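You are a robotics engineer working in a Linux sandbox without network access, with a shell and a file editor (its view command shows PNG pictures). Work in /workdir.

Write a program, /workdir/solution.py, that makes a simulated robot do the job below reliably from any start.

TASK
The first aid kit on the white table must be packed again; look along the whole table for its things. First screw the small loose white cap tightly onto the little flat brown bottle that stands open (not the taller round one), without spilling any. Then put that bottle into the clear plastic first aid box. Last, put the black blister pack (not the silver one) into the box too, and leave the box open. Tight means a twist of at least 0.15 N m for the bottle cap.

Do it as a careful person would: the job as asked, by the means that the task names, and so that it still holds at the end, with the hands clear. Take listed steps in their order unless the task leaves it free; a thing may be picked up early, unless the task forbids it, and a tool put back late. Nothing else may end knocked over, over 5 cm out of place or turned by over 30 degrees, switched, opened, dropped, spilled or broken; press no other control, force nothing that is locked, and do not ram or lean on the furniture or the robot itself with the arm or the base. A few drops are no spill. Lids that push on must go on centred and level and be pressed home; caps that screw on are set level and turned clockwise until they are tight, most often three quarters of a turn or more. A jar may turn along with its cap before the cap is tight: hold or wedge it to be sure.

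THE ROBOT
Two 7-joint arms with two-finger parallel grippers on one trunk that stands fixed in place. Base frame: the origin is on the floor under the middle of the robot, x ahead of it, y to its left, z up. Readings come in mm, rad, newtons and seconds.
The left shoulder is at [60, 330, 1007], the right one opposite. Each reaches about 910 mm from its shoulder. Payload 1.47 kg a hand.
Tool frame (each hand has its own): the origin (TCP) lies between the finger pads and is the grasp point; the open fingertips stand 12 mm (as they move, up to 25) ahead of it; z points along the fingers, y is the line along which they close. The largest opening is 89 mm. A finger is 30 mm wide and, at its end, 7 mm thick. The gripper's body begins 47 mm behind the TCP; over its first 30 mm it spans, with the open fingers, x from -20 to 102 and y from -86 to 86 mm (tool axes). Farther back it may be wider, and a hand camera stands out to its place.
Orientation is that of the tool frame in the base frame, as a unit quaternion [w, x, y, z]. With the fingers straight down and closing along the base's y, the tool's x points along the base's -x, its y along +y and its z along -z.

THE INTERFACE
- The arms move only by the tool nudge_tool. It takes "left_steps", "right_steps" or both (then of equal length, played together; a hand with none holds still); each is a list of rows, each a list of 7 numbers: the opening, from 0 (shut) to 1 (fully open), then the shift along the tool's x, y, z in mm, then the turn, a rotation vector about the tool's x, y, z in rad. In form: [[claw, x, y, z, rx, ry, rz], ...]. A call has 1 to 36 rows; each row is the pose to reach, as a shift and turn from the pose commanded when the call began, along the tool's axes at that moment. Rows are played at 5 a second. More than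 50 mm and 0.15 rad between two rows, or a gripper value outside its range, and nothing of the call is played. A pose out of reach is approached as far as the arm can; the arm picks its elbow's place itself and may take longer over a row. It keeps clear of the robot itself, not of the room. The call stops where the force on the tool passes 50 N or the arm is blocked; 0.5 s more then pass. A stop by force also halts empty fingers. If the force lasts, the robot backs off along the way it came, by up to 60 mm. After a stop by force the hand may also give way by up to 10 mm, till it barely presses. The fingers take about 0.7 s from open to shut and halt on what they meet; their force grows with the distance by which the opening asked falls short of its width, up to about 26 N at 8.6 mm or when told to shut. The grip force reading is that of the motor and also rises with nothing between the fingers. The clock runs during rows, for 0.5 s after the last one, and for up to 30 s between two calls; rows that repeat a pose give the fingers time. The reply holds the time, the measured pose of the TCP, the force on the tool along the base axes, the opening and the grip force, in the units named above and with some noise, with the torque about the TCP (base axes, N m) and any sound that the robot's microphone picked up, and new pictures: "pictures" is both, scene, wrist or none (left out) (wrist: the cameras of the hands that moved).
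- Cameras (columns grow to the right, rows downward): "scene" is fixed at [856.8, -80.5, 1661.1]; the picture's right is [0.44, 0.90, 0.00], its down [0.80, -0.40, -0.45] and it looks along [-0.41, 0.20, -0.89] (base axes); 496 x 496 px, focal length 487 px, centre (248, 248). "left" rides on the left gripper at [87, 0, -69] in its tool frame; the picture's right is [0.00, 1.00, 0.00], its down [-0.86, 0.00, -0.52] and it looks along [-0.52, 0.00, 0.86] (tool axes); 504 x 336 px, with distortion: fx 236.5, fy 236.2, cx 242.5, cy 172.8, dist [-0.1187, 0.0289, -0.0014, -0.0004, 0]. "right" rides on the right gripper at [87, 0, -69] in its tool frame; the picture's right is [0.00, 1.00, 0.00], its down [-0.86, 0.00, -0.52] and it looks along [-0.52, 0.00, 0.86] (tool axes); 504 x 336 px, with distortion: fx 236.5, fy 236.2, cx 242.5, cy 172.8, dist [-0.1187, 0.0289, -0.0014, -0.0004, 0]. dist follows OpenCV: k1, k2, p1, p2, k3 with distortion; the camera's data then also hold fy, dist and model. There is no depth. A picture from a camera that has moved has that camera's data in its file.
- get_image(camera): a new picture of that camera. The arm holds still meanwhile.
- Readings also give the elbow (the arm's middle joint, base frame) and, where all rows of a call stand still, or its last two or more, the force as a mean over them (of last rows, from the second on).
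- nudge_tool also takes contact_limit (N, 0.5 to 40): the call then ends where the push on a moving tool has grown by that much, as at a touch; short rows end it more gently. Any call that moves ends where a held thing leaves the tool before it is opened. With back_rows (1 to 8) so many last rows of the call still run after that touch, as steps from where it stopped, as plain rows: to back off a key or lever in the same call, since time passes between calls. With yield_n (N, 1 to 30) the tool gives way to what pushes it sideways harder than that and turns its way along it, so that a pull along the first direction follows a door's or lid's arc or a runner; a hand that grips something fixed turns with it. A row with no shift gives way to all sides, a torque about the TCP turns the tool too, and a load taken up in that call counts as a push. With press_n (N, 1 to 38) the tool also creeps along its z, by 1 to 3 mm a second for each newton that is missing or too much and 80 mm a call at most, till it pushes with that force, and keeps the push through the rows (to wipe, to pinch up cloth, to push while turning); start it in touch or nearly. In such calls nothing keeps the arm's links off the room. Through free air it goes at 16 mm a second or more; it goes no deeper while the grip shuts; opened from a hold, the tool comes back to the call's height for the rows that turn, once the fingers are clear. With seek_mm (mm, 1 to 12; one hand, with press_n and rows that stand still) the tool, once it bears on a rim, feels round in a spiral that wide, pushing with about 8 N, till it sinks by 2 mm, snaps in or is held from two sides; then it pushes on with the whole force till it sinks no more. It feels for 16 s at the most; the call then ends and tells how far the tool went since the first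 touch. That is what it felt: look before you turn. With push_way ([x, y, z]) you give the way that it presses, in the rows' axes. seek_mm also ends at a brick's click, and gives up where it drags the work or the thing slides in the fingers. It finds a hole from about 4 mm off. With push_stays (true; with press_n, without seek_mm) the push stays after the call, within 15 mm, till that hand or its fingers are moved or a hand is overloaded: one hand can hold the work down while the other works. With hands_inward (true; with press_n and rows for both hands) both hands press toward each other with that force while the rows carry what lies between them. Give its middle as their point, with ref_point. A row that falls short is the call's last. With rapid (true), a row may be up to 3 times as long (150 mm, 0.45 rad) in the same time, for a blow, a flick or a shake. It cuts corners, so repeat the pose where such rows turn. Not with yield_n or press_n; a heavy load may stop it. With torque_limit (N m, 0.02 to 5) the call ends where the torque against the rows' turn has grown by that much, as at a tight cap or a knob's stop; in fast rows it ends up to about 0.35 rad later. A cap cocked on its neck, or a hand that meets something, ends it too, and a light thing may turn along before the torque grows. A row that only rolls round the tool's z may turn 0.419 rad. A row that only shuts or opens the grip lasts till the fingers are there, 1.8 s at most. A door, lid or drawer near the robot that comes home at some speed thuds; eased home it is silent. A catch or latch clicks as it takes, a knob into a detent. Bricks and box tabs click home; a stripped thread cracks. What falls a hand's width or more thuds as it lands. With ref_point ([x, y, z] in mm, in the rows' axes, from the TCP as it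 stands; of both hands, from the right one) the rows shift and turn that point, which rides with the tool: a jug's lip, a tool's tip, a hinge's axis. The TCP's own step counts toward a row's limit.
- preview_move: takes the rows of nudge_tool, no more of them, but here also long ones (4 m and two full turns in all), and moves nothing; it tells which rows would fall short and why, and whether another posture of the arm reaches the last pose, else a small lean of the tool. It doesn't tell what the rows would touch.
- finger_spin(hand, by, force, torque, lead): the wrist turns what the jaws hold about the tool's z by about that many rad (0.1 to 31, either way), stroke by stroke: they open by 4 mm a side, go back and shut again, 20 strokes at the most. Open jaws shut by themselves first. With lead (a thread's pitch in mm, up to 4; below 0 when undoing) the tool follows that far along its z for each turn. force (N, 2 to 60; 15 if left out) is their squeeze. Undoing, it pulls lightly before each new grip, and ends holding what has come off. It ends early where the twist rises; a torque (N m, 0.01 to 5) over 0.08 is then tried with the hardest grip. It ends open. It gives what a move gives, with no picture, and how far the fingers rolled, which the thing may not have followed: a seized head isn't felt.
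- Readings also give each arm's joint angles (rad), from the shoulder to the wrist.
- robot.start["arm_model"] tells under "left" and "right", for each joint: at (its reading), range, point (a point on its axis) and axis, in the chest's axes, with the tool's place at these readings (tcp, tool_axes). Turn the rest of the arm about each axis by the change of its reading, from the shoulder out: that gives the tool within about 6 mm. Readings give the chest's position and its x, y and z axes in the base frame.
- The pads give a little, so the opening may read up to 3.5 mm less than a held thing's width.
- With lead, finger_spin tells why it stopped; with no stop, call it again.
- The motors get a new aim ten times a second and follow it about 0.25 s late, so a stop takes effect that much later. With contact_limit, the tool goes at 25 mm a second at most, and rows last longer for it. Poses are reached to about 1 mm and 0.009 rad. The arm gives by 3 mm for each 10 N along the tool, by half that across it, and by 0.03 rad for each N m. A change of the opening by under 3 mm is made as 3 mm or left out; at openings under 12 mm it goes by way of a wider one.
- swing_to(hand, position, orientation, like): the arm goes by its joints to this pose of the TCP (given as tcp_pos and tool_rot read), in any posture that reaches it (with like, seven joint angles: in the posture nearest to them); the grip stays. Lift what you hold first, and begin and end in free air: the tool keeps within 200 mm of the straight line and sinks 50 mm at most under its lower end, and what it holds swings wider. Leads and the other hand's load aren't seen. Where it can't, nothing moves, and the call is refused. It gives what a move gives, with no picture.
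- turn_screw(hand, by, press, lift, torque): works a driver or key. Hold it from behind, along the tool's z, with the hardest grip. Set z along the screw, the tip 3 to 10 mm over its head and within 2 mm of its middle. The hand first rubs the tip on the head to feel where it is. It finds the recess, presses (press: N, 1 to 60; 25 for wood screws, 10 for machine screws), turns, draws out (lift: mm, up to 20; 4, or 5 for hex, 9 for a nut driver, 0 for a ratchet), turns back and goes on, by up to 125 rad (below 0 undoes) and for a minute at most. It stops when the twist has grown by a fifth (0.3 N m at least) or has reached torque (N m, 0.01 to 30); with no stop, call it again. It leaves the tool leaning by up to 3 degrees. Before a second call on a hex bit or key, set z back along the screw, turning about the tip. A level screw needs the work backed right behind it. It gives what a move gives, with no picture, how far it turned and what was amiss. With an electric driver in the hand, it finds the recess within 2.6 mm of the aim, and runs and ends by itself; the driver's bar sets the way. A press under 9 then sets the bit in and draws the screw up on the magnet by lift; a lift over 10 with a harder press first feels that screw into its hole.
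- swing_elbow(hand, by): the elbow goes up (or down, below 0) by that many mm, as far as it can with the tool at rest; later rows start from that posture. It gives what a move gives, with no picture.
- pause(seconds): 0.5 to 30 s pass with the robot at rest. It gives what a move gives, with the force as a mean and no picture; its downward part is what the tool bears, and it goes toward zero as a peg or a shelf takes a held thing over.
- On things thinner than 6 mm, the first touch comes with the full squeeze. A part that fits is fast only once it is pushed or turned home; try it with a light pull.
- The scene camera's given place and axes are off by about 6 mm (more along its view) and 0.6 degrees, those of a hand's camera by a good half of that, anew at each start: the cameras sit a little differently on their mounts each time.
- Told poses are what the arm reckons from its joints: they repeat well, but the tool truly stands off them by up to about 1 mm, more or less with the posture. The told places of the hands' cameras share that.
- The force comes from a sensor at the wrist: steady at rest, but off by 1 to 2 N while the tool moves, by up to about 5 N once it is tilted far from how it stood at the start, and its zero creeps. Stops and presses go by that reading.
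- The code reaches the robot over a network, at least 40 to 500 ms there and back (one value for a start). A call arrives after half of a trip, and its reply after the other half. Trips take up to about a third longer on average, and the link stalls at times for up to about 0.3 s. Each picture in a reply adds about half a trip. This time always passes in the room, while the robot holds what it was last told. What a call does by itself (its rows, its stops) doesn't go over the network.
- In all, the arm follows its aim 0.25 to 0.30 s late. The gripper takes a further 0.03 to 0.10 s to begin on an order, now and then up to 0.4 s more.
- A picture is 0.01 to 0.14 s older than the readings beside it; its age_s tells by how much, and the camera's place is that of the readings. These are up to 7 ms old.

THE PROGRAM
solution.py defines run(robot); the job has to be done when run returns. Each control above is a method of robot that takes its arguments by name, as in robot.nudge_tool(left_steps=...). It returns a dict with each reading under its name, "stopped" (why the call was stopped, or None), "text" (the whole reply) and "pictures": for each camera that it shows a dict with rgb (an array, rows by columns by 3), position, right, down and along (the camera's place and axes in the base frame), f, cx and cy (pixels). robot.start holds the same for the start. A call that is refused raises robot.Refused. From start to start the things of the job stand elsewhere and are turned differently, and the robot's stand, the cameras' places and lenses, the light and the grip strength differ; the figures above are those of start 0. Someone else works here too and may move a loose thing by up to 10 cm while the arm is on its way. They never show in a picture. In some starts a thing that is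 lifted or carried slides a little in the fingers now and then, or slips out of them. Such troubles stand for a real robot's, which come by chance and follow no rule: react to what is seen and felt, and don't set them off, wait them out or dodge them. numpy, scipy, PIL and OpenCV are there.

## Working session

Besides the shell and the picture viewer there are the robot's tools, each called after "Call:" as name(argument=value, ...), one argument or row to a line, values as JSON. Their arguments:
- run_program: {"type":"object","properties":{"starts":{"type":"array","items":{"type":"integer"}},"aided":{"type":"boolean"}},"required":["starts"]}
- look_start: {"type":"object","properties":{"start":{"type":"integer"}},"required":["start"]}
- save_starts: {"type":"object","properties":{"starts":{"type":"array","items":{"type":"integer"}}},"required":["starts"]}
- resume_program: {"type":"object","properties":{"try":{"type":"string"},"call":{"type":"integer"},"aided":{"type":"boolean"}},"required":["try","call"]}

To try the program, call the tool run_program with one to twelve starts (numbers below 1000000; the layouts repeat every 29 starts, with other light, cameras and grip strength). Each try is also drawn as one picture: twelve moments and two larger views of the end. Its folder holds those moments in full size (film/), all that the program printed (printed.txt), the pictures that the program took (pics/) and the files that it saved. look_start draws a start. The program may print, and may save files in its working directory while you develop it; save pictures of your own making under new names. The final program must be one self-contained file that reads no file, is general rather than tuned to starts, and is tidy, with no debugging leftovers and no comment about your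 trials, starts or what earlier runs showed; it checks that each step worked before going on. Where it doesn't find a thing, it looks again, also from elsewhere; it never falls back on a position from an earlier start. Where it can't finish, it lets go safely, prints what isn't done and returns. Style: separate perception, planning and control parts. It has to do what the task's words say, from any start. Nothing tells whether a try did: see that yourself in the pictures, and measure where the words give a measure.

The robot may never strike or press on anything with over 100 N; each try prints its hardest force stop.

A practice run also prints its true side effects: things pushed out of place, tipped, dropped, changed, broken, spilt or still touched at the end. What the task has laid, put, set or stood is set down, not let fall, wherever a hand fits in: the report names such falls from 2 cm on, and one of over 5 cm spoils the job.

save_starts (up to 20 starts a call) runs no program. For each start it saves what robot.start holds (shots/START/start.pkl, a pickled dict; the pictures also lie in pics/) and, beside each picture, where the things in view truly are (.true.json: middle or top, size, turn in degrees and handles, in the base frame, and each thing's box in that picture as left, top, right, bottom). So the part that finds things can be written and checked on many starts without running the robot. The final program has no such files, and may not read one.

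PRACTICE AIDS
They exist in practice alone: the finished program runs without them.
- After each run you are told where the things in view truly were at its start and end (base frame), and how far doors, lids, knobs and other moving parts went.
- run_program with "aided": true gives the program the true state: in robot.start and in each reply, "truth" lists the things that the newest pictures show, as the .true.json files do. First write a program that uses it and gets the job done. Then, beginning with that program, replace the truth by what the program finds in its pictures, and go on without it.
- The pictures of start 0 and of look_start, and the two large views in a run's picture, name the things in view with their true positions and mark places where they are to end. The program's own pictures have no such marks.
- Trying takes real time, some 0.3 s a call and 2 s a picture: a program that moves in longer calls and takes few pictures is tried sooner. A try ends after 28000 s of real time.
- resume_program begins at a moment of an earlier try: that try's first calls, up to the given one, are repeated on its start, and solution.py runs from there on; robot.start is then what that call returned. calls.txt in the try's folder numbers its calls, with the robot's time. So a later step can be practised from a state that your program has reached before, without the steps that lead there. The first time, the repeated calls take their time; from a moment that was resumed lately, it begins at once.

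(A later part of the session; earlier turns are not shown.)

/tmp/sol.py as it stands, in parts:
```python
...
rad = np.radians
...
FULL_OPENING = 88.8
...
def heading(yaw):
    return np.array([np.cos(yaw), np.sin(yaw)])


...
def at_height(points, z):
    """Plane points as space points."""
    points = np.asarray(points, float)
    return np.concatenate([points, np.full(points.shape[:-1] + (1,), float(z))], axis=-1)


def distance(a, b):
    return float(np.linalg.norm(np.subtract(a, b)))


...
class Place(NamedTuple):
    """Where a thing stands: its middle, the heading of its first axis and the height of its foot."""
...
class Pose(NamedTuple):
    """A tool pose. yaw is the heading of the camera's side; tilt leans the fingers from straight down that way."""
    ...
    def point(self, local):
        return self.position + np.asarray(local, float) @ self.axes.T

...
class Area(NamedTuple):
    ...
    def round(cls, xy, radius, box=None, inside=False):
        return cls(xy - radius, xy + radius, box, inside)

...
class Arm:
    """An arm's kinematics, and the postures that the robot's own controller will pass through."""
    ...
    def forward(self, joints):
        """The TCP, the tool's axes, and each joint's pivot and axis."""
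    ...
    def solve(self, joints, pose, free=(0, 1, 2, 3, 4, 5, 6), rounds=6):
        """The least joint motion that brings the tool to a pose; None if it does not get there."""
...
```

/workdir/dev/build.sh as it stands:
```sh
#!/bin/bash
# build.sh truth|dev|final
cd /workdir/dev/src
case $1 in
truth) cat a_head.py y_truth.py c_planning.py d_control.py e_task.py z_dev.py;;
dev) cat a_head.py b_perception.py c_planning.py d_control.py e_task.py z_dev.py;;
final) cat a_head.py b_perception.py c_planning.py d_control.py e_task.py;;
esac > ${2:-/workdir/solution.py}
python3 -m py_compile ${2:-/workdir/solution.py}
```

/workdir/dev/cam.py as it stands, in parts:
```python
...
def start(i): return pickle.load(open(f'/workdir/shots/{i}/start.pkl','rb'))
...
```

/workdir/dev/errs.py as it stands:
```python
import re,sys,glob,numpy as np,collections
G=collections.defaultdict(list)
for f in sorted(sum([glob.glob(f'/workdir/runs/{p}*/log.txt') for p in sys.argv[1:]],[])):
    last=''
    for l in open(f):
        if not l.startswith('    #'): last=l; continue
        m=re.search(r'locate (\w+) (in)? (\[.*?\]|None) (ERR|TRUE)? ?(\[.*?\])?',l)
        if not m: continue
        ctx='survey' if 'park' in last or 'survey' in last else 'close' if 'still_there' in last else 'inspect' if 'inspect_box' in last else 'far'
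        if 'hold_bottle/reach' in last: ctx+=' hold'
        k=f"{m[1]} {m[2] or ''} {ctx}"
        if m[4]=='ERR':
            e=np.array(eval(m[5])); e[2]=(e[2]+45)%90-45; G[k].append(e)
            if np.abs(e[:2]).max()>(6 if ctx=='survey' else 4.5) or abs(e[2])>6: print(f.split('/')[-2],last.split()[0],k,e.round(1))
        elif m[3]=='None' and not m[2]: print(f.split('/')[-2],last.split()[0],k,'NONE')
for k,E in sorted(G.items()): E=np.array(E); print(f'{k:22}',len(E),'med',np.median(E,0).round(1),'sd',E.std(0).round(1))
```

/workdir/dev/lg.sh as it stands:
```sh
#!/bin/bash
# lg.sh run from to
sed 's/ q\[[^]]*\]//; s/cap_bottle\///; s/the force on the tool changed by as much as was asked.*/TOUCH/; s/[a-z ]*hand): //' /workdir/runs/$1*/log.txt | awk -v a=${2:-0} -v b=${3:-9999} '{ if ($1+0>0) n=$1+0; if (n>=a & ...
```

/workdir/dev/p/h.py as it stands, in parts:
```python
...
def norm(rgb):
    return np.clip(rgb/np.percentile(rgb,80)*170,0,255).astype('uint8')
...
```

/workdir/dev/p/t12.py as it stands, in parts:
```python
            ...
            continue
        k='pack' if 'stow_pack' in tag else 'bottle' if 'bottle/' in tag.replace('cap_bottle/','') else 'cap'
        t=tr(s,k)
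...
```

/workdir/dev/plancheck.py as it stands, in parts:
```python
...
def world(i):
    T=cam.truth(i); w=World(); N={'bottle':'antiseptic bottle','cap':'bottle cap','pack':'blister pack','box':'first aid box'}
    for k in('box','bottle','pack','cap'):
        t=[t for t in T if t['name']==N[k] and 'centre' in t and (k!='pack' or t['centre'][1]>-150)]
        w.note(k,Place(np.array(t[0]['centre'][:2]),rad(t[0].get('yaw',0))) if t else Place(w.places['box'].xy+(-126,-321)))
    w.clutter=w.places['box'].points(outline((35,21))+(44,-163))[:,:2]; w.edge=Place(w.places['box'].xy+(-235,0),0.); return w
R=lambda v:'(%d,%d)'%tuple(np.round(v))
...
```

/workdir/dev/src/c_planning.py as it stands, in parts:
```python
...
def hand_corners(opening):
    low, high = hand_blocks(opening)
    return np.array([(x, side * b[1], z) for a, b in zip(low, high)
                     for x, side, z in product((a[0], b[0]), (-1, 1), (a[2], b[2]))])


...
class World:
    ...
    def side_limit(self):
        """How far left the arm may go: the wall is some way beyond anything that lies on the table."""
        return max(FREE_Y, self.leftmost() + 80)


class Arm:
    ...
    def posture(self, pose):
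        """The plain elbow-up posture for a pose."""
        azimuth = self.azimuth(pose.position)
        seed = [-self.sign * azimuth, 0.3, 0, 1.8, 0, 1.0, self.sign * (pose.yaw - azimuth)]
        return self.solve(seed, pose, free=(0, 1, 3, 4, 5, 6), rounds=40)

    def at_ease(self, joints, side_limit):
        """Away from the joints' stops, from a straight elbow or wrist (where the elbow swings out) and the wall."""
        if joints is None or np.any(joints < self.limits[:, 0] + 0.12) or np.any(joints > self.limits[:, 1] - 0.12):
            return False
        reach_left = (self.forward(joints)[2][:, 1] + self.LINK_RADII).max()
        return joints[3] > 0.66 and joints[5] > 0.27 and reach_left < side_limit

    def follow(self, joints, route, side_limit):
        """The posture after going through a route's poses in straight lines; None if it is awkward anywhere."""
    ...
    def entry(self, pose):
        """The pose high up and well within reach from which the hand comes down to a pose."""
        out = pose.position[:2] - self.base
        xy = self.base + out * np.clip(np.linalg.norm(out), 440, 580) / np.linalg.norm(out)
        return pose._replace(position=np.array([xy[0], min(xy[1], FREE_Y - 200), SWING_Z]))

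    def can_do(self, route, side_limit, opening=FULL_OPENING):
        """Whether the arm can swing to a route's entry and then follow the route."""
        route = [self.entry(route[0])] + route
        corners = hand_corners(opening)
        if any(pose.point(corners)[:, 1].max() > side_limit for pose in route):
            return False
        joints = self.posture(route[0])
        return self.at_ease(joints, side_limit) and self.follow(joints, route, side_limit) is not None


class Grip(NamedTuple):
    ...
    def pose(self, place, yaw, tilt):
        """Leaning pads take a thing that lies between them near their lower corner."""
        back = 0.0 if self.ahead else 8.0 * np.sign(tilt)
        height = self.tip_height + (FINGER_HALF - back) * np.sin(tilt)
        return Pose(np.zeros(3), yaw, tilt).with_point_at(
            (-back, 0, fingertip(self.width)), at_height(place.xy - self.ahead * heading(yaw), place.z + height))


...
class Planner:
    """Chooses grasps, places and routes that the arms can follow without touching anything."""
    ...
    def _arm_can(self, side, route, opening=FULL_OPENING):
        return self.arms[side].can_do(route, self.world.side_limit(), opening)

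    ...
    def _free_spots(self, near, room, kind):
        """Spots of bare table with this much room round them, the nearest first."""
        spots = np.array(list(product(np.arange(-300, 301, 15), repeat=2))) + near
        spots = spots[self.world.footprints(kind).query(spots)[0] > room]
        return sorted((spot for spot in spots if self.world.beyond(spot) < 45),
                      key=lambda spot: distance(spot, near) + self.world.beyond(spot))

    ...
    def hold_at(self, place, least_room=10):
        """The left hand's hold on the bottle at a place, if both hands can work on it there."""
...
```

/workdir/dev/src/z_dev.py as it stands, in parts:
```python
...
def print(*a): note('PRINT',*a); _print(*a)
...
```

```bash
cd /workdir/dev; ./lg.sh 033_start38 14 110 210 | grep -v "pic right\|pic left" | cut -c1-200
```

```text
14 19.9 r persist/look_round/survey/swing [449.5,-129.6,1000.2] y0 t25 F[0.2,0.3,-0.2] Tz0.01 w89.0/0.0 e-362  
16 21.7 r persist/look_round/survey/park/swing [429.5,-320.8,1019.7] y0 t0 F[-0.1,-0.1,0.3] Tz0.0 w89.0/0.1 e-332  
    # locate box  [538.2, 210.1, 0.9] ERR [2.2, -0.9, -0.1] 1.0s
    # locate bottle  [634.1, -173.0, -12.9] ERR [2.1, 0.0, 0.1] 1.6s
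    # locate cap  [411.8, -109.5, 0.0]  2.1s
    # locate pack  [364.1, 403.1, 60.4] ERR [1.1, 0.1, -0.6] 2.4s
    # edge [304.1, 115.6, -0.5]
17 32.9 r persist/hold_bottle/transfer/reach/travel/swing [619.1,-177.6,979.6] y-13 t-0 F[0.3,-0.2,-0.3] Tz0.02 w89.0/0.1 e-290  
18 35.1 r persist/hold_bottle/transfer/reach/travel/move [634.6,-172.6,877.1] y-13 t0 F[0.5,-0.2,0.5] Tz0.01 w54.1/0.1 e-282  
    # locate bottle  [632.5, -173.3, 165.9] ERR [0.5, -0.3, -1.1] 0.4s
20 36.8 r persist/hold_bottle/transfer/reach/move [632.4,-172.4,852.0] y-14 t-0 F[0.0,-0.2,0.5] Tz0.01 w54.1/0.0 e-280  
    # locate bottle  [632.9, -172.5, 165.1] ERR [0.9, 0.5, -1.9] 0.4s
22 42.5 r persist/hold_bottle/transfer/close_on/grasp/move [632.5,-173.3,788.9] y-14 t-0 F[0.2,-0.1,0.4] Tz0.01 w54.1/0.3 e-275  
23 43.9 r persist/hold_bottle/transfer/close_on/grasp/set_fingers [632.5,-173.3,788.9] y-14 t-0 F[0.2,-0.1,0.2] Tz0.01 w35.8/0.0 e-275  
24 45.3 r persist/hold_bottle/transfer/close_on/grasp/set_fingers [632.6,-173.3,789.0] y-14 t0 F[0.3,-0.3,0.4] Tz0.01 w28.5/16.7 e-275  
25 46.4 r persist/hold_bottle/transfer/carry/carry [632.7,-173.3,793.7] y-14 t-0 F[0.6,-0.2,-0.1] Tz0.02 w28.5/16.5 e-275  
26 50.6 r persist/hold_bottle/transfer/carry/carry [540.5,-140.1,793.7] y-76 t0 F[0.1,-0.1,-0.6] Tz0.01 w28.2/16.9 e-253  
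27 52.5 r persist/hold_bottle/transfer/set_down [540.2,-140.5,789.1] y-76 t-0 F[0.1,0.1,0.6] Tz0.01 w28.2/16.7 e-252TOUCH
28 53.9 r persist/hold_bottle/transfer/set_down/set_fingers [540.2,-140.5,789.1] y-76 t-0 F[0.0,0.0,0.4] Tz0.01 w38.4/0.1 e-252  
29 55.9 r persist/hold_bottle/transfer/move [540.1,-140.3,879.4] y-76 t0 F[0.5,-0.1,0.3] Tz0.01 w38.4/0.1 e-272  
30 57.3 r persist/hold_bottle/reach/park/withdraw/move [540.0,-140.0,980.1] y-76 t0 F[0.1,0.1,0.3] Tz0.01 w38.4/0.0 e-289  
31 59.9 r persist/hold_bottle/reach/park/swing [430.1,-320.3,1020.2] y-0 t-0 F[-0.3,0.2,0.5] Tz0.01 w38.4/0.0 e-331  
32 62.4 l persist/hold_bottle/reach/travel/swing [503.0,-44.4,979.9] y104 t-45 F[0.5,-0.5,-0.3] Tz-0.03 w89.0/0.1 e290  
33 63.6 l persist/hold_bottle/reach/travel/move [519.2,-57.5,935.9] y104 t-45 F[0.5,-0.4,-0.1] Tz-0.02 w54.1/0.1 e267  
    # locate bottle  [538.7, -138.9, 102.3] ERR [-1.3, 0.1, -1.7] 0.4s
35 66.3 l persist/hold_bottle/reach/move [526.7,-79.4,816.2] y103 t-45 F[0.7,-0.7,0.1] Tz-0.04 w54.1/0.1 e226  
    # locate bottle  [539.9, -141.6, 103.6] ERR [-0.1, -2.6, -0.4] 0.3s
37 71.0 l persist/hold_bottle/close_on/grasp/move [532.7,-114.9,781.4] y102 t-45 F[0.3,-0.7,0.1] Tz-0.02 w54.1/0.1 e202  
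38 72.3 l persist/hold_bottle/close_on/grasp/set_fingers [533.7,-114.3,781.4] y102 t-45 F[0.6,-0.7,-0.5] Tz-0.04 w35.8/0.1 e204  
39 73.7 l persist/hold_bottle/close_on/grasp/set_fingers [533.8,-114.7,781.5] y102 t-45 F[0.5,-0.9,2.4] Tz-0.07 w28.2/28.4 e203  
    # PRINT Attempt 1: swing_to was refused: it found no way there; nothing moved.
40 75.2 l persist/let_go/set_fingers [533.4,-114.7,780.7] y102 t-45 F[0.0,-0.7,-0.2] Tz0.02 w50.6/0.0 e202  
41 76.4 l persist/let_go/park/withdraw/move [526.3,-79.4,816.8] y102 t-45 F[0.3,-0.6,0.0] Tz0.0 w50.6/0.0 e227  
42 77.8 l persist/let_go/park/withdraw/move [520.6,-55.9,935.4] y102 t-45 F[0.8,-0.7,-0.2] Tz-0.05 w50.6/0.0 e268  
43 79.0 l persist/let_go/park/withdraw/move [504.4,-42.3,980.7] y102 t-45 F[0.8,-0.6,-0.3] Tz-0.07 w50.6/0.1 e289  
44 81.5 l persist/let_go/park/swing [430.0,320.3,1020.1] y0 t-0 F[0.6,-0.4,-0.3] Tz-0.01 w50.6/0.0 e332  
45 83.8 l persist/survey/swing [699.4,201.1,1000.2] y0 t25 F[0.6,-0.3,0.0] Tz0.02 w50.6/0.2 e299  
46 86.3 l persist/survey/set_fingers [699.8,200.2,1000.0] y-0 t25 F[0.7,-0.4,-0.5] Tz0.02 w89.0/0.1 e299  
48 88.7 l persist/survey/swing [560.5,249.3,1000.1] y-0 t25 F[0.4,-0.3,-0.2] Tz0.02 w89.0/0.1 e330  
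50 90.0 l persist/survey/swing [450.1,279.4,1000.4] y-0 t25 F[0.3,-0.1,0.0] Tz0.0 w89.0/0.0 e348  
52 92.4 l persist/survey/park/swing [429.6,319.8,1020.0] y0 t0 F[0.4,-0.4,0.0] Tz0.0 w89.0/0.1 e331  
53 94.0 r persist/survey/swing [700.4,-159.6,1001.0] y-0 t25 F[0.2,0.0,0.3] Tz0.03 w38.4/0.0 e-288  
54 95.7 r persist/survey/set_fingers [700.0,-159.7,1000.1] y-0 t25 F[0.4,0.2,-0.1] Tz0.01 w88.3/0.1 e-287  
56 97.3 r persist/survey/swing [559.8,-200.2,1000.4] y-0 t25 F[0.6,0.0,0.0] Tz0.04 w88.3/0.1 e-326  
58 98.8 r persist/survey/swing [449.4,-130.0,1000.3] y-0 t25 F[0.2,0.0,0.1] Tz0.03 w88.3/0.1 e-362  
60 100.5 r persist/survey/park/swing [430.0,-320.3,1020.8] y0 t0 F[0.2,-0.5,0.7] Tz0.02 w88.3/0.0 e-332  
    # locate box  [538.2, 210.4, 0.9] ERR [2.2, -0.6, -0.1] 0.8s
    # locate bottle  [541.6, -139.8, 102.4] ERR [2.6, 0.2, -0.6] 2.3s
    # locate cap  [412.4, -109.7, 0.0]  1.4s
61 107.4 l persist/hold_bottle/reach/travel/swing [505.0,-42.3,979.9] y102 t-45 F[0.1,-0.5,-0.3] Tz0.01 w89.0/0.0 e290  
62 108.6 l persist/hold_bottle/reach/travel/move [523.2,-56.1,935.8] y102 t-45 F[0.5,-0.7,-0.3] Tz-0.02 w54.1/0.2 e266  
    # locate bottle  [537.9, -138.9, 104.4] ERR [-1.1, 1.1, 1.4] 0.4s
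64 111.3 l persist/hold_bottle/reach/move [523.9,-80.5,816.7] y104 t-45 F[0.2,-0.3,-0.6] Tz-0.02 w54.1/0.0 e226  
    # locate bottle  [539.9, -145.2, 103.6] ERR [0.9, -5.2, 0.6] 0.3s
66 116.0 l persist/hold_bottle/close_on/grasp/move [531.9,-115.1,780.8] y105 t-45 F[0.5,-0.7,-0.6] Tz-0.03 w54.1/0.0 e201  
67 117.3 l persist/hold_bottle/close_on/grasp/set_fingers [532.0,-114.9,780.9] y104 t-45 F[0.3,-0.5,-0.4] Tz-0.01 w35.8/0.1 e202  
68 118.7 l persist/hold_bottle/close_on/grasp/set_fingers [531.4,-114.9,781.1] y104 t-45 F[0.2,-0.4,-0.5] Tz-0.01 w28.2/27.5 e201  
69 120.1 l persist/put_cap_on/let_go/set_fingers [531.4,-114.8,781.0] y104 t-45 F[0.4,-0.7,-0.6] Tz-0.02 w50.6/0.0 e202  
70 121.3 l persist/put_cap_on/let_go/park/withdraw/move [522.5,-79.3,816.9] y105 t-45 F[0.2,-0.6,-0.7] Tz0.0 w50.6/0.1 e228  
71 122.7 l persist/put_cap_on/let_go/park/withdraw/move [517.3,-57.3,936.1] y104 t-45 F[0.3,-0.3,-0.8] Tz-0.03 w50.6/0.1 e269  
72 123.9 l persist/put_cap_on/let_go/park/withdraw/move [501.6,-44.7,979.6] y105 t-45 F[0.5,-0.7,-0.4] Tz-0.02 w50.6/0.1 e289  
73 126.5 l persist/put_cap_on/let_go/park/swing [429.9,320.1,1020.2] y-0 t0 F[0.4,-0.5,-0.6] Tz0.01 w50.6/0.1 e332  
74 128.2 r persist/put_cap_on/bring_nearer/transfer/reach/travel/swing [433.3,-96.5,980.0] y30 t-0 F[0.4,-0.2,0.7] Tz0.03 w88.3/0.1 e-318  
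75 129.6 r persist/put_cap_on/bring_nearer/transfer/reach/travel/move [411.7,-109.4,877.8] y30 t0 F[0.4,0.1,0.1] Tz0.03 w48.3/0.0 e-311  
    # locate cap  [410.7, -109.2, 0.0] ERR [0.7, 0.8, 0.0] 0.0s
77 131.8 r persist/put_cap_on/bring_nearer/transfer/reach/move [411.6,-109.5,776.5] y30 t0 F[0.6,-0.2,0.5] Tz0.02 w48.3/0.0 e-275  
    # locate cap  [410.7, -109.2, 0.0] ERR [0.7, 0.8, 0.0] 0.0s
79 134.1 r persist/put_cap_on/bring_nearer/transfer/close_on/grasp/move [410.6,-109.8,756.5] y30 t0 F[0.7,-0.3,0.3] Tz0.03 w48.3/0.0 e-267  
80 135.5 r persist/put_cap_on/bring_nearer/transfer/close_on/grasp/set_fingers [410.9,-108.7,757.5] y30 t-0 F[0.4,0.1,0.5] Tz0.02 w31.7/0.2 e-267  
81 136.9 r persist/put_cap_on/bring_nearer/transfer/close_on/grasp/set_fingers [410.1,-110.1,756.7] y30 t0 F[0.6,0.1,0.4] Tz0.02 w22.7/28.1 e-268  
82 137.8 r persist/put_cap_on/bring_nearer/transfer/carry/carry [411.4,-108.1,761.5] y30 t0 F[0.4,-0.2,0.4] Tz0.02 w22.7/27.9 e-269  
83 139.4 r persist/put_cap_on/bring_nearer/transfer/carry/carry [381.1,-125.3,762.0] y30 t0 F[0.4,-0.2,0.3] Tz0.02 w22.7/27.9 e-281  
84 141.3 r persist/put_cap_on/bring_nearer/transfer/set_down [382.5,-124.7,756.4] y30 t0 F[0.6,-0.4,0.9] Tz0.03 w22.7/27.9 e-278TOUCH
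85 142.7 r persist/put_cap_on/bring_nearer/transfer/set_down/set_fingers [382.5,-124.7,756.4] y30 t0 F[0.6,-0.3,0.4] Tz0.03 w32.6/0.1 e-278  
86 145.3 r persist/put_cap_on/bring_nearer/transfer/move [383.2,-125.3,880.1] y30 t0 F[0.4,-0.5,0.6] Tz0.02 w32.6/0.0 e-326  
    # PRINT Attempt 2: the cap had to be moved within reach.
87 146.7 r persist/let_go/park/withdraw/move [431.7,-93.7,980.5] y30 t-0 F[0.6,-0.2,0.5] Tz0.02 w32.6/0.0 e-317  
88 148.2 r persist/let_go/park/swing [430.0,-321.1,1020.4] y0 t0 F[0.8,-0.3,0.4] Tz0.03 w32.6/0.1 e-332  
89 150.5 l persist/survey/swing [699.5,200.4,1000.2] y0 t25 F[0.7,-0.4,-0.4] Tz0.04 w50.6/0.1 e300  
90 152.7 l persist/survey/set_fingers [699.7,200.0,1000.3] y0 t25 F[0.6,-0.5,0.1] Tz0.03 w89.0/0.0 e300  
92 155.0 l persist/survey/swing [560.5,249.4,999.8] y-0 t25 F[0.5,-0.8,-0.6] Tz0.06 w89.0/0.2 e330  
94 156.4 l persist/survey/swing [449.8,279.8,999.7] y0 t25 F[0.5,-0.5,-0.4] Tz0.02 w89.0/0.1 e347  
96 158.7 l persist/survey/park/swing [430.1,320.1,1020.1] y0 t0 F[0.4,-0.9,-0.4] Tz0.01 w89.0/0.1 e331  
97 160.3 r persist/survey/swing [700.7,-159.1,1000.7] y-0 t25 F[-0.1,-0.1,0.4] Tz0.04 w32.6/0.2 e-287  
98 161.7 r persist/survey/set_fingers [700.0,-160.3,1000.4] y0 t25 F[0.1,-0.1,0.3] Tz0.02 w88.3/0.0 e-288  
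100 163.4 r persist/survey/swing [560.1,-200.0,1000.1] y0 t25 F[0.3,-0.2,0.4] Tz0.04 w88.3/0.1 e-326  
102 164.7 r persist/survey/swing [449.6,-129.7,1000.6] y0 t25 F[0.3,0.2,0.5] Tz0.01 w88.3/0.0 e-362  
104 166.4 r persist/survey/park/swing [430.0,-320.4,1020.0] y0 t0 F[0.2,-0.5,0.4] Tz0.01 w88.3/0.1 e-331  
    # locate box  [538.3, 210.4, 0.9] ERR [2.3, -0.6, -0.1] 0.8s
    # locate bottle  [540.0, -140.6, 102.5] ERR [2.0, -0.6, -1.5] 2.0s
    # locate cap  [382.6, -124.9, 0.0]  1.4s
105 173.1 l persist/hold_bottle/reach/travel/swing [504.0,-42.8,979.5] y103 t-45 F[0.4,-0.7,-0.3] Tz-0.02 w89.0/0.0 e291  
106 174.5 l persist/hold_bottle/reach/travel/move [521.8,-57.9,936.7] y102 t-45 F[0.5,-0.6,-0.6] Tz-0.03 w54.1/0.0 e273  
    # locate bottle  [536.3, -140.0, 101.4] ERR [-1.7, -0.0, -2.6] 0.4s
108 177.2 l persist/hold_bottle/reach/move [525.2,-80.9,815.9] y101 t-45 F[0.2,-0.6,-0.5] Tz0.01 w54.1/0.0 e240  
    # locate bottle  [539.1, -146.0, 105.7] ERR [1.1, -6.0, 1.7] 0.3s
110 181.8 l persist/hold_bottle/close_on/grasp/move [530.4,-115.4,781.1] y102 t-45 F[0.3,-0.5,-0.4] Tz-0.02 w54.1/0.0 e217  
```

```bash
cd /workdir/dev; python3 errs.py 033 | tail -30
```

```text
033_start33 127 pack  close NONE
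033_start37 125 pack  close NONE
033_start38 65 bottle  close hold [ 0.9 -5.2  0.6]
033_start38 109 bottle  close hold [ 1.1 -6.   1.7]
033_start38 173 bottle  close hold [ 1.1 -8.8  3.9]
033_start49 150 pack  close [-2.1 -5.2  0.3]
033_start51 129 pack  close NONE
033_start56 35 bottle  close hold [ 3.6 -5.6  4. ]
033_start56 125 pack  close NONE
bottle  close          11 med [ 0.  -0.4  0.4] sd [0.6 1.  1.8]
bottle  close hold     10 med [ 0.6 -2.6  1.3] sd [1.  3.  1.4]
bottle  far            11 med [-0.1 -0.5  0.2] sd [0.4 0.8 1.5]
bottle  far hold       11 med [-1.1  0.1 -0.1] sd [0.9 1.1 2.1]
bottle  survey         10 med [ 1.6  0.2 -0.2] sd [0.9 0.4 1.3]
bottle in inspect      15 med [ 1.   0.  -1.3] sd [0.4 1.  0.7]
box  inspect           20 med [ 1.2  0.2 -0.1] sd [0.7 0.8 0.2]
box  survey            10 med [ 2.  -0.6 -0.1] sd [1.1 0.6 0.1]
cap  close             6 med [ 0.6 -0.1  0. ] sd [0.4 0.6 0. ]
cap  far               6 med [ 0.6 -0.1  0. ] sd [0.4 0.6 0. ]
cap  survey            5 med [0.3 0.2 0. ] sd [0.4 0.8 0. ]
pack  close            10 med [-0.4 -0.   0. ] sd [1.5 2.5 0.3]
pack  far              26 med [-0.   0.4  0. ] sd [0.4 1.  0.4]
pack  survey           6 med [ 1.1  1.6 -0.3] sd [1.  1.  0.4]
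pack in inspect        5 med [ 1.6  0.5 -0.1] sd [0.6 0.7 0.3]
```

```bash
cd /workdir/dev; sed 's/cap_bottle\///; s/persist\///' ../runs/033_start38/log.txt | awk '{ if ($1+0>0) n=$1+0; if (n>=112 && n<=124) print }' | cut -c1-330; grep -h "put_cap_on\|hold_bottle/close_on/grasp/set" ../runs/029_start9/log.txt | sed 's/cap_bottle\///; s/persist\///' | cut -c1-200 | head -14
```

```text
112 184.6 l hold_bottle/close_on/grasp/set_fingers [531.5,-114.8,780.6] y101 t-45 F[0.1,-0.6,-0.8] Tz0.01 w28.2/28.1 q[0.5,0.7,0.3,1.8,1.4,0.3,1.1] e217  
113 186.8 r put_cap_on/reach/travel/swing [431.2,-93.8,980.1] y-30 t-0 F[0.1,-0.1,0.3] Tz0.01 w88.3/0.1 q[0.5,-0.1,0.1,2.1,0.0,1.1,1.1] e-317  
114 188.1 r put_cap_on/reach/travel/move [429.1,-94.9,976.0] y-30 t-0 F[0.3,-0.2,0.5] Tz0.01 w48.3/0.1 q[0.5,-0.1,0.1,2.1,0.0,1.1,1.1] e-318  
    # PRINT Attempt 3: the right hand did not get through: out of reach.
115 190.0 r let_go/park/swing [429.7,-320.7,1020.4] y-0 t0 F[0.3,-0.2,0.6] Tz0.01 w48.3/0.1 q[0.0,-0.4,-0.0,2.3,0.0,1.3,0.0] e-332  
116 191.4 l let_go/set_fingers [531.5,-114.8,780.6] y101 t-45 F[0.1,-0.7,-0.8] Tz0.01 w50.6/0.0 q[0.5,0.7,0.3,1.8,1.4,0.3,1.1] e217  
117 192.6 l let_go/park/withdraw/move [524.0,-81.1,817.0] y101 t-45 F[0.5,-0.7,-0.8] Tz-0.03 w50.6/0.0 q[0.4,0.5,0.3,2.0,1.4,0.4,1.1] e240  
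118 194.0 l let_go/park/withdraw/move [520.0,-56.9,935.8] y101 t-45 F[0.3,-0.9,-0.7] Tz-0.02 w50.6/0.0 q[0.4,0.2,0.2,2.1,1.1,0.5,1.5] e274  
119 195.2 l let_go/park/withdraw/move [504.2,-42.3,980.0] y101 t-45 F[0.4,-0.6,-1.0] Tz-0.02 w50.6/0.0 q[0.4,0.1,0.2,2.1,1.0,0.6,1.6] e291  
120 197.7 l let_go/park/swing [429.3,320.9,1019.7] y0 t0 F[0.4,-0.5,-0.6] Tz0.0 w50.6/0.1 q[0.1,-0.4,-0.0,2.3,-0.0,1.3,0.0] e334  
121 199.2 l survey/swing [700.1,199.0,999.6] y-0 t24 F[0.1,-0.7,-0.2] Tz0.04 w50.6/0.0 q[0.2,0.3,0.0,1.7,-0.1,0.7,0.3] e299  
122 200.6 l survey/set_fingers [699.8,199.9,1000.2] y0 t25 F[0.2,-0.4,-0.6] Tz0.03 w89.0/0.1 q[0.2,0.3,0.0,1.7,-0.1,0.7,0.3] e299  
123 survey/view pic left
124 202.9 l survey/swing [560.3,249.3,1000.7] y-0 t25 F[0.5,-0.8,-0.7] Tz0.04 w89.0/0.1 q[0.2,-0.2,-0.0,2.3,-0.1,0.6,0.3] e330  
38 87.1 l hold_bottle/close_on/grasp/set_fingers [483.9,-12.0,780.7] y121 t-45 F[-0.1,0.1,-0.3] Tz0.02 w35.9/0.0 q[0.7,0.4,-0.1,2.2,2.2,0.3,0.6] e222  
39 88.8 l hold_bottle/close_on/grasp/set_fingers [484.4,-11.6,780.5] y121 t-45 F[-0.1,0.1,-0.3] Tz0.0 w28.1/24.7 q[0.7,0.4,-0.1,2.2,2.2,0.3,0.6] e223  
40 91.5 r put_cap_on/reach/travel/swing [434.2,-98.0,980.4] y-45 t0 F[0.3,0.0,-0.2] Tz0.01 w38.5/0.0 q[0.5,-0.1,0.0,2.1,0.0,1.1,1.3] e-318  
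41 93.4 r put_cap_on/reach/travel/move [411.7,-111.6,877.4] y-45 t-0 F[0.4,0.1,0.0] Tz0.0 w48.5/0.2 q[0.5,-0.1,0.0,2.4,0.0,0.8,1.3] e-311  
42 put_cap_on/reach/look_and_adjust/look_again/view pic right
43 96.4 r put_cap_on/reach/move [411.7,-112.2,776.2] y-45 t0 F[0.1,0.1,0.2] Tz0.01 w48.5/0.1 q[0.5,0.2,0.0,2.5,-0.0,0.5,1.4] e-277  
44 put_cap_on/reach/still_there/look_again/view pic right
45 99.5 r put_cap_on/close_on/grasp/move [411.1,-111.0,757.5] y-45 t0 F[0.6,0.3,-0.1] Tz0.01 w48.5/0.0 q[0.5,0.2,0.0,2.5,-0.0,0.4,1.4] e-269  
46 101.3 r put_cap_on/close_on/grasp/set_fingers [411.1,-111.2,756.4] y-45 t0 F[0.4,0.3,-0.1] Tz0.01 w31.1/0.0 q[0.5,0.2,0.0,2.5,-0.0,0.4,1.4] e-269  
47 103.0 r put_cap_on/close_on/grasp/set_fingers [411.1,-111.2,756.4] y-45 t0 F[0.5,0.1,0.0] Tz0.01 w22.9/24.4 q[0.5,0.2,0.0,2.5,-0.0,0.4,1.4] e-269  
48 105.7 r put_cap_on/carry/carry [410.7,-111.9,879.6] y-45 t0 F[0.1,0.3,-0.2] Tz0.0 w22.9/25.1 q[0.5,-0.1,0.1,2.4,0.0,0.8,1.3] e-312  
49 108.0 r put_cap_on/seat_cap/carry/carry [497.3,-33.0,878.6] y-20 t-0 F[0.0,0.0,-0.3] Tz0.01 w22.9/24.8 q[0.5,0.3,0.1,1.9,-0.0,0.9,1.0] e-260  
50 put_cap_on/seat_cap/view pic right
51 110.8 r put_cap_on/seat_cap/move [495.0,-33.3,853.6] y-20 t0 F[0.7,0.1,-0.1] Tz0.0 w22.9/24.9 q[0.5,0.3,0.1,2.0,-0.0,0.8,1.0] e-256  
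```

View /workdir/runs/033_start38/film.png

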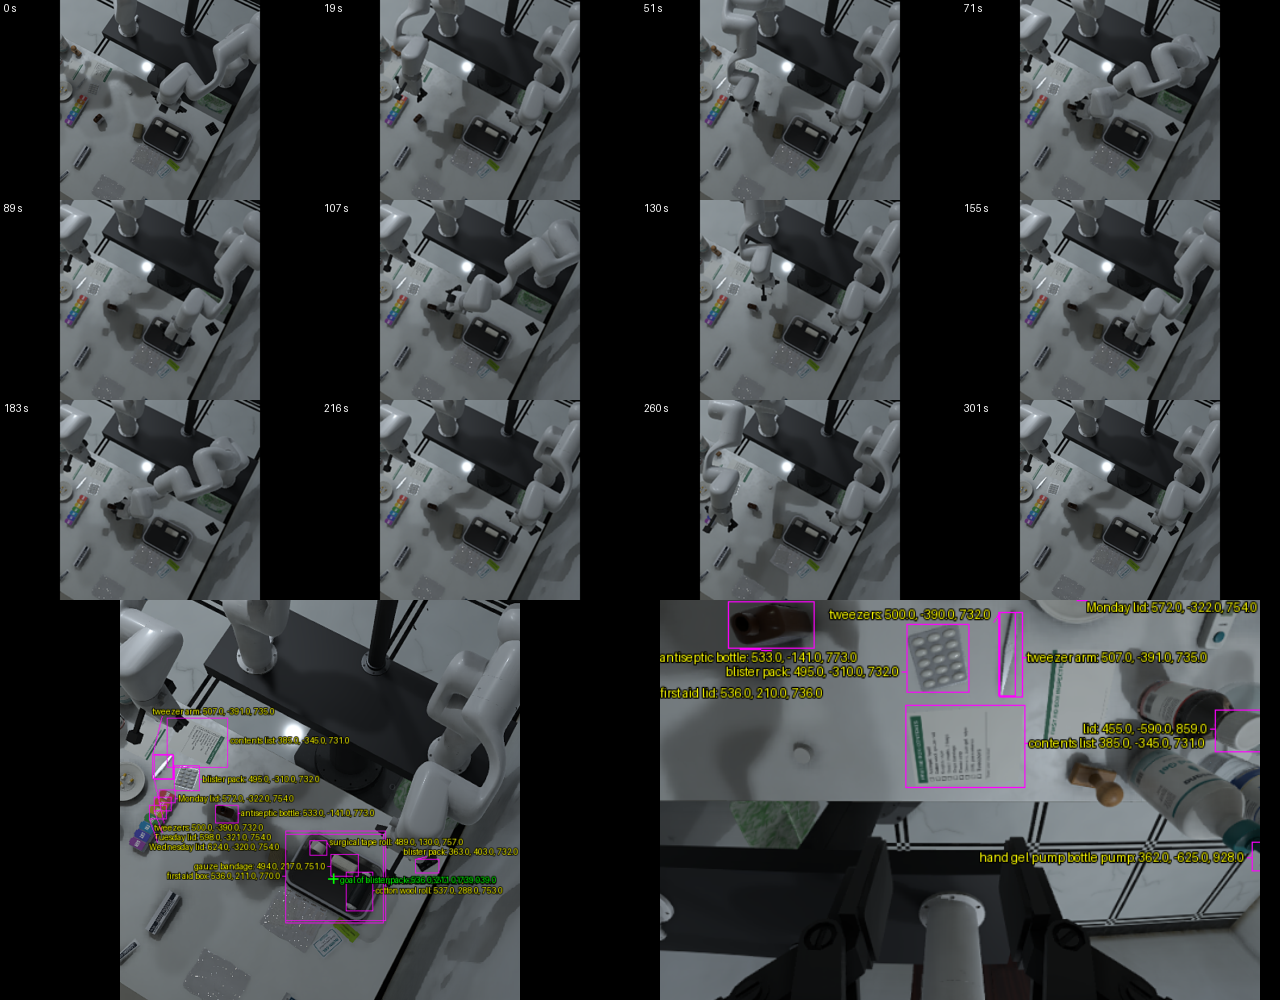

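```bash
cd /workdir/dev; ./build.sh final /tmp/sol.py; cat > /tmp/q.py <<'EOF'
import sys,re,glob; sys.argv=sys.argv[:1]; sys.path[:0]=['/workdir/dev']
from plancheck import *
np.set_printoptions(precision=0,suppress=True,linewidth=200)
S=cam.start(0); arms={s:Arm(S,s) for s in('left','right')}
def chain(arm,q):
    tcp,axes,piv,_=arm.forward(q); return np.vstack([piv[3:],tcp-axes[:,2]*150,tcp-axes[:,2]*60])
def dense(c): return np.vstack([np.linspace(a,b,8) for a,b in zip(c,c[1:])])
first_=True
for f in sorted(glob.glob('/workdir/runs/0[23][0-39]_*/log.txt')):
    if int(f.split('/')[-2][:3])<29: continue
    L=None; best=[]
    for l in open(f):
        m=re.match(r'(\d+) \S+ (\w) (\S+) \[(.*?)\] y(\S+) t(\S+) .* q\[(.*?)\]',l)
        if not m: continue
        p=Pose(np.array(eval(m[4])),rad(float(m[5])),rad(float(m[6]))); side='left' if m[2]=='l' else 'right'
        if side=='left':
            L=chain(arms[side],arms[side].solve(eval(m[7]),p,rounds=20)) if 'hold_bottle/close_on' in m[3] else None
            if L is not None and first_: print(L,p); first_=False
        elif L is not None and ('put_cap_on' in m[3] or 'screw' in m[3]):
            Rr=chain(arms[side],arms[side].solve(eval(m[7]),p,rounds=20))
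            a,b=dense(L[:-2]),dense(Rr); d=np.linalg.norm(a[:,None]-b[None],axis=2)
            best.append((round(d.min()),m[1],m[3].split('/')[3] if 'put' in m[3] else 'screw',R(p.position[:2]),round(p.position[2])))
    fetch=[b for b in best if b[2] in('reach','close_on','carry')]; rest=[b for b in best if b not in fetch]
    print(f.split('/')[-2],min(fetch,default=None),min(rest,default=None))
EOF
python3 /tmp/q.py
```

```text
[[ 221.  235. 1239.]
 [ 438.  105.  994.]
 [ 438.  105.  994.]
 [ 499.  107.  888.]
 [ 499.  108.  888.]
 [ 533.   54.  824.]] Pose(position=array([556.,  18., 782.]), yaw=np.float64(2.129301687433082), tilt=np.float64(-0.7853981633974483))
029_start2 (243, '42', 'reach', '(611,-108)', 776) (129, '55', 'screw', '(569,-1)', 836)
029_start9 (189, '40', 'reach', '(434,-98)', 980) (131, '52', 'seat_cap', '(496,-33)', 843)
030_start0 (235, '46', 'reach', '(610,-109)', 777) (130, '55', 'seat_cap', '(585,-4)', 836)
030_start1 (242, '45', 'close_on', '(560,-60)', 757) (129, '54', 'screw', '(554,60)', 835)
030_start3 (238, '44', 'reach', '(611,-109)', 776) (129, '53', 'seat_cap', '(554,-15)', 844)
030_start4 (186, '43', 'reach', '(509,-109)', 776) (129, '54', 'screw', '(585,-34)', 836)
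030_start5 (236, '44', 'close_on', '(562,-109)', 757) (132, '53', 'screw', '(542,-3)', 835)
030_start6 (234, '43', 'reach', '(610,-110)', 776) (129, '52', 'seat_cap', '(586,-3)', 844)
030_start7 (235, '44', 'reach', '(561,-109)', 776) (129, '54', 'seat_cap', '(540,0)', 837)
030_start8 (256, '44', 'close_on', '(660,-110)', 757) (130, '59', 'screw', '(573,-16)', 835)
031_start10 (230, '43', 'reach', '(660,-60)', 776) (135, '52', 'seat_cap', '(572,-8)', 836)
031_start11 (235, '42', 'reach', '(611,-110)', 776) (130, '55', 'screw', '(555,-20)', 835)
031_start12 (187, '43', 'reach', '(511,-110)', 776) (129, '53', 'seat_cap', '(585,-35)', 833)
031_start13 (240, '43', 'reach', '(610,-110)', 776) (128, '53', 'seat_cap', '(572,-3)', 836)
031_start14 (254, '46', 'close_on', '(660,-110)', 757) (125, '54', 'seat_cap', '(570,-15)', 836)
031_start15 (242, '44', 'close_on', '(610,-110)', 757) (132, '66', 'screw', '(572,-6)', 832)
031_start16 (249, '44', 'close_on', '(660,-110)', 757) (131, '63', 'screw', '(582,-20)', 836)
031_start17 (248, '42', 'reach', '(661,-111)', 776) (128, '53', 'screw', '(587,-16)', 835)
031_start18 (228, '42', 'reach', '(561,-110)', 776) (131, '52', 'seat_cap', '(554,-6)', 836)
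031_start19 (233, '44', 'reach', '(611,-110)', 776) (131, '55', 'screw', '(586,-8)', 836)
032_start13 (239, '49', 'close_on', '(609,-109)', 757) (129, '55', 'seat_cap', '(571,-5)', 836)
032_start20 (239, '49', 'reach', '(611,-60)', 776) (131, '58', 'seat_cap', '(599,54)', 843)
032_start21 (231, '54', 'close_on', '(610,-110)', 757) (128, '59', 'seat_cap', '(586,-5)', 841)
032_start22 (228, '49', 'close_on', '(559,-111)', 757) (133, '56', 'seat_cap', '(558,-8)', 844)
032_start23 (229, '47', 'reach', '(610,-111)', 776) (129, '61', 'screw', '(598,-6)', 836)
032_start24 (235, '48', 'close_on', '(611,-59)', 756) (133, '57', 'screw', '(574,37)', 835)
032_start25 (240, '44', 'reach', '(611,-110)', 776) (127, '56', 'screw', '(567,-4)', 831)
032_start26 (227, '44', 'reach', '(561,-110)', 776) (131, '53', 'seat_cap', '(556,-7)', 844)
032_start27 (229, '52', 'reach', '(611,-110)', 776) (117, '62', 'seat_cap', '(570,-4)', 837)
032_start28 (232, '47', 'reach', '(560,-111)', 775) (122, '64', 'screw', '(551,4)', 827)
033_start33 (235, '44', 'reach', '(511,-110)', 778) (130, '54', 'seat_cap', '(504,0)', 837)
033_start37 (255, '44', 'close_on', '(660,-111)', 757) (134, '51', 'seat_cap', '(571,-22)', 844)
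033_start38 (125, '114', 'reach', '(429,-95)', 976) None
033_start49 (237, '42', 'reach', '(612,-60)', 776) (128, '51', 'seat_cap', '(571,43)', 844)
033_start51 (234, '42', 'reach', '(560,-109)', 776) (129, '67', 'screw', '(540,-4)', 834)
033_start56 (243, '42', 'reach', '(610,-110)', 777) (132, '65', 'screw', '(572,-5)', 834)
```

```bash
cd /workdir/dev; python3 - <<'EOF'
def sub(f,a,b,n=1):
    s=open(f).read(); assert s.count(a)>=1,(f,a); assert n!=1 or s.count(a)==1,(f,a,s.count(a)); open(f,'w').write(s.replace(a,b))
P='src/c_planning.py'; T='src/e_task.py'
sub(P,'''    def can_do(self, route, side_limit, opening=FULL_OPENING):
        """Whether the arm can swing to a route's entry and then follow the route."""
        route = [self.entry(route[0])] + route
        corners = hand_corners(opening)
        if any(pose.point(corners)[:, 1].max() > side_limit for pose in route):
            return False
        joints = self.posture(route[0])
        return self.at_ease(joints, side_limit) and self.follow(joints, route, side_limit) is not None
''','''    def posture_after(self, route, side_limit, opening):
        """The posture after swinging to a route's entry and following the route; None if the arm cannot do that."""
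        route = [self.entry(route[0])] + route
        corners = hand_corners(opening)
        if any(pose.point(corners)[:, 1].max() > side_limit for pose in route):
            return None
        joints = self.posture(route[0])
        return self.follow(joints, route, side_limit) if self.at_ease(joints, side_limit) else None
''')
sub(P,"return self.arms[side].can_do(route, self.world.side_limit(), opening)","return self.arms[side].posture_after(route, self.world.side_limit(), opening) is not None")
EOF
./build.sh final /tmp/sol.py; cat > /tmp/q.py <<'EOF'
import sys; sys.argv=sys.argv[:1]; sys.path[:0]=['/workdir/dev']
from plancheck import *
import sol
for i in (9,):
 for Y in (84,92,100,108,116,124):
  sol.HOLD_YAWS=rad([Y])
  S=cam.start(i); arms={s:Arm(S,s) for s in('left','right')}; w=world(i); P=Planner(arms,w)
  bh=(arms["left"].base + arms["right"].base) / 2 + (510, -20); cap=w.places['cap']; out=[]
  for n,spot in enumerate(P._free_spots(bh,60,'bottle')[:400]):
    cc=min(distance(spot + k * heading(rad(Y)), cap.xy) for k in (0, 70, 140)) > 105
    h=cc and all(P.hold_at(Place(spot,rad(Y+t)),13) for t in(-4,4)) and P.hold_at(Place(spot,rad(Y)),13)
    if h:
        wr=arms['left'].forward(arms['left'].posture_after(h.route(),505,54))[2][4:,:2]
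        d=min(np.linalg.norm(wr-xy,axis=1).min() for xy in (cap.xy,arms['right'].entry(Pose(at_height(cap.xy,0),0)).position[:2]))
        out.append(f'{n}{R(spot)}{d:.0f}/{distance(wr[0],spot):.0f}')
  print(i,Y,len(out),*out[:24])
EOF
python3 /tmp/q.py
```

```text
9 84 62 91(660,-35)302/192 100(660,-50)291/193 108(660,-65)279/194 119(660,-80)269/196 129(660,-95)258/197 132(675,-20)323/192 133(675,-35)312/194 137(570,-170)141/195 140(555,-170)132/193 141(585,-170)152/196 142(675,-50)301/195 144(540,-170)124/191 145(600,-170)163/198 148(660,-110)248/199 150(525,-170)116/190 151(615,-170)174/200 152(675,-65)290/196 153(510,-170)107/188 154(630,-170)186/202 156(675,-80)279/198 160(660,-125)238/201 161(645,-155)208/202 165(675,-95)269/199 168(570,-185)131/196
9 92 53 132(675,-20)302/193 133(675,-35)290/194 137(570,-170)120/195 140(555,-170)112/193 141(585,-170)129/197 142(675,-50)278/196 144(540,-170)106/191 145(600,-170)139/199 150(525,-170)101/189 151(615,-170)149/201 152(675,-65)267/197 154(630,-170)161/203 156(675,-80)256/199 165(675,-95)245/200 168(570,-185)108/197 169(555,-185)100/195 170(585,-185)118/199 172(540,-185)93/193 173(600,-185)128/201 177(645,-170)173/205 178(675,-110)235/202 180(525,-185)87/191 181(615,-185)140/203 185(630,-185)151/205
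9 100 42 106(525,-140)110/183 127(525,-155)99/185 137(570,-170)98/195 140(555,-170)92/192 141(585,-170)105/197 144(540,-170)88/189 145(600,-170)114/199 151(615,-170)124/202 154(630,-170)134/204 168(570,-185)85/197 169(555,-185)79/195 170(585,-185)93/199 172(540,-185)75/192 173(600,-185)103/202 177(645,-170)145/206 181(615,-185)113/204 185(630,-185)125/206 191(645,-185)137/208 202(660,-170)158/208 204(570,-200)73/199 206(555,-200)66/197 207(585,-200)82/202 210(540,-200)62/195 211(600,-200)92/204
9 108 28 154(630,-170)107/205 176(390,-5)231/157 177(645,-170)118/207 185(630,-185)97/207 191(645,-185)108/210 202(660,-170)130/210 203(375,40)278/156 209(375,55)292/156 219(375,70)306/156 223(660,-185)121/212 226(630,-200)87/210 229(375,85)321/156 231(645,-200)100/212 235(675,-170)142/212 238(375,100)335/156 239(660,-200)113/215 240(360,70)311/155 245(375,115)349/156 249(675,-185)133/215 264(375,130)364/156 266(630,-215)79/213 272(645,-215)92/215 273(675,-200)126/217 278(375,145)378/156
9 116 3 224(390,100)329/154 290(390,175)401/156 305(390,190)416/156
9 124 0
```

```bash
cd /workdir/dev; grep -n "posture_after\|can_do" src/*.py; sed -n '/# ---- for the capping/,/# ---- for the box/p' src/c_planning.py; sed -n '/def bring_nearer/,/def seat_cap/p;/def put_cap_on/,/def take_cap_on_neck/p' src/e_task.py
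```

```text
src/c_planning.py:154:    def posture_after(self, route, side_limit, opening):
src/c_planning.py:308:        return self.arms[side].posture_after(route, self.world.side_limit(), opening) is not None
    # ---- for the capping ----

    def hold_at(self, place, least_room=10):
        """The left hand's hold on the bottle at a place, if both hands can work on it there."""
        turn = wrap(place.yaw - HOLD_YAWS.mean(), PERIOD["bottle"])
        hold = HoldPlan.at(place._replace(yaw=HOLD_YAWS.mean() + turn))
        others = np.vstack([self.world.obstacles("bottle"), self.world.clutter_cloud()])
        seat = hold.cap_pose(BOTTLE_HEIGHT - CAP_SEAT_DEPTH)
        way = along(hold.route(), 30)[::-1]
        if (abs(turn) < rad(15) and all(clearance(pose, hold.grip.opening, others) > least_room for pose in way)
                and self._arm_can("left", hold.route())
                and self._arm_can("right", [seat.raised(48), seat, seat._replace(yaw=seat.yaw - STROKE)])):
            return hold
        return None

    def station(self):
        """A place where the bottle can be held and capped even if it stands a little askew, with room to take the cap."""
        between_hands = (self.arms["left"].base + self.arms["right"].base) / 2 + (510, -20)
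        cap = self.world.places.get("cap")
        for spot, yaw in product(self._free_spots(between_hands, 60, "bottle")[:300], HOLD_YAWS):
            clear_of_cap = not cap or min(distance(spot + k * heading(yaw), cap.xy) for k in (0, 70, 140)) > 105
            if clear_of_cap and all(self.hold_at(Place(spot, yaw + turn), 13) for turn in rad([-4, 4])):
                return Place(spot, yaw)
        return None

    def fetch_cap(self, hold):
        """The right hand takes the cap, upright, and brings it over the held bottle."""
        holder = hold.grasp.point(np.vstack([hand_corners(hold.grip.width), at_height(ring(45), -70)]))
        lift = BOTTLE_HEIGHT + 35
        above = hold.cap_pose(lift)
        return self._best([(cost + 6 * abs(plan.grasp.yaw - above.yaw), plan._replace(lift=lift, onward=(above,)))
                           for cost, plan in self._grasps(CAP_GRIP._replace(tilts=(0,)), ["right"], also=holder)])

    # ---- for the box ----
    def bring_nearer(self, grips, side):
        goal = self.planner.nearer_spot(grips[0].kind, side)
        if goal is None or not self.transfer(lambda: self.planner.shift(grips, goal), step=11):
            raise Setback(f"there is no room to take the {NAMES[grips[0].kind]}")

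    # ---- capping the bottle ----

    def hold_bottle(self):
        """Stand the bottle where both hands can work on it, and hold it there with the left hand."""
        for _ in range(4):
            hold = self.reach(lambda: self.planner.hold_at(self.world.places["bottle"]))
            if hold:
                self.close_on(hold)
                return hold
            goal = self.planner.station()
            if goal is None or not self.transfer(lambda: self.planner.shift(BODY_GRIPS, goal), step=11):
                raise Setback("there is no way to bring the bottle between the hands")
        raise Setback("the bottle does not stay between the hands")

    def seat_cap(self, plan, hold):
    def put_cap_on(self, hold):
        plan = self.reach(lambda: self.planner.fetch_cap(hold))
        if plan is None:
            self.let_go()
            self.bring_nearer([CAP_GRIP], "right")
            raise Setback("the cap had to be moved within reach")
        self.close_on(plan)
        self.carry(plan, [plan.grasp.raised(plan.lift)], 20)
        seat = self.seat_cap(plan, hold)
        self.holding["right"], self.world.capped = None, True
        self.world.note("bottle", hold.place._replace(xy=seat.position[:2]))
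        del self.world.places["cap"]
        return seat

    def take_cap_on_neck(self, hold):
```

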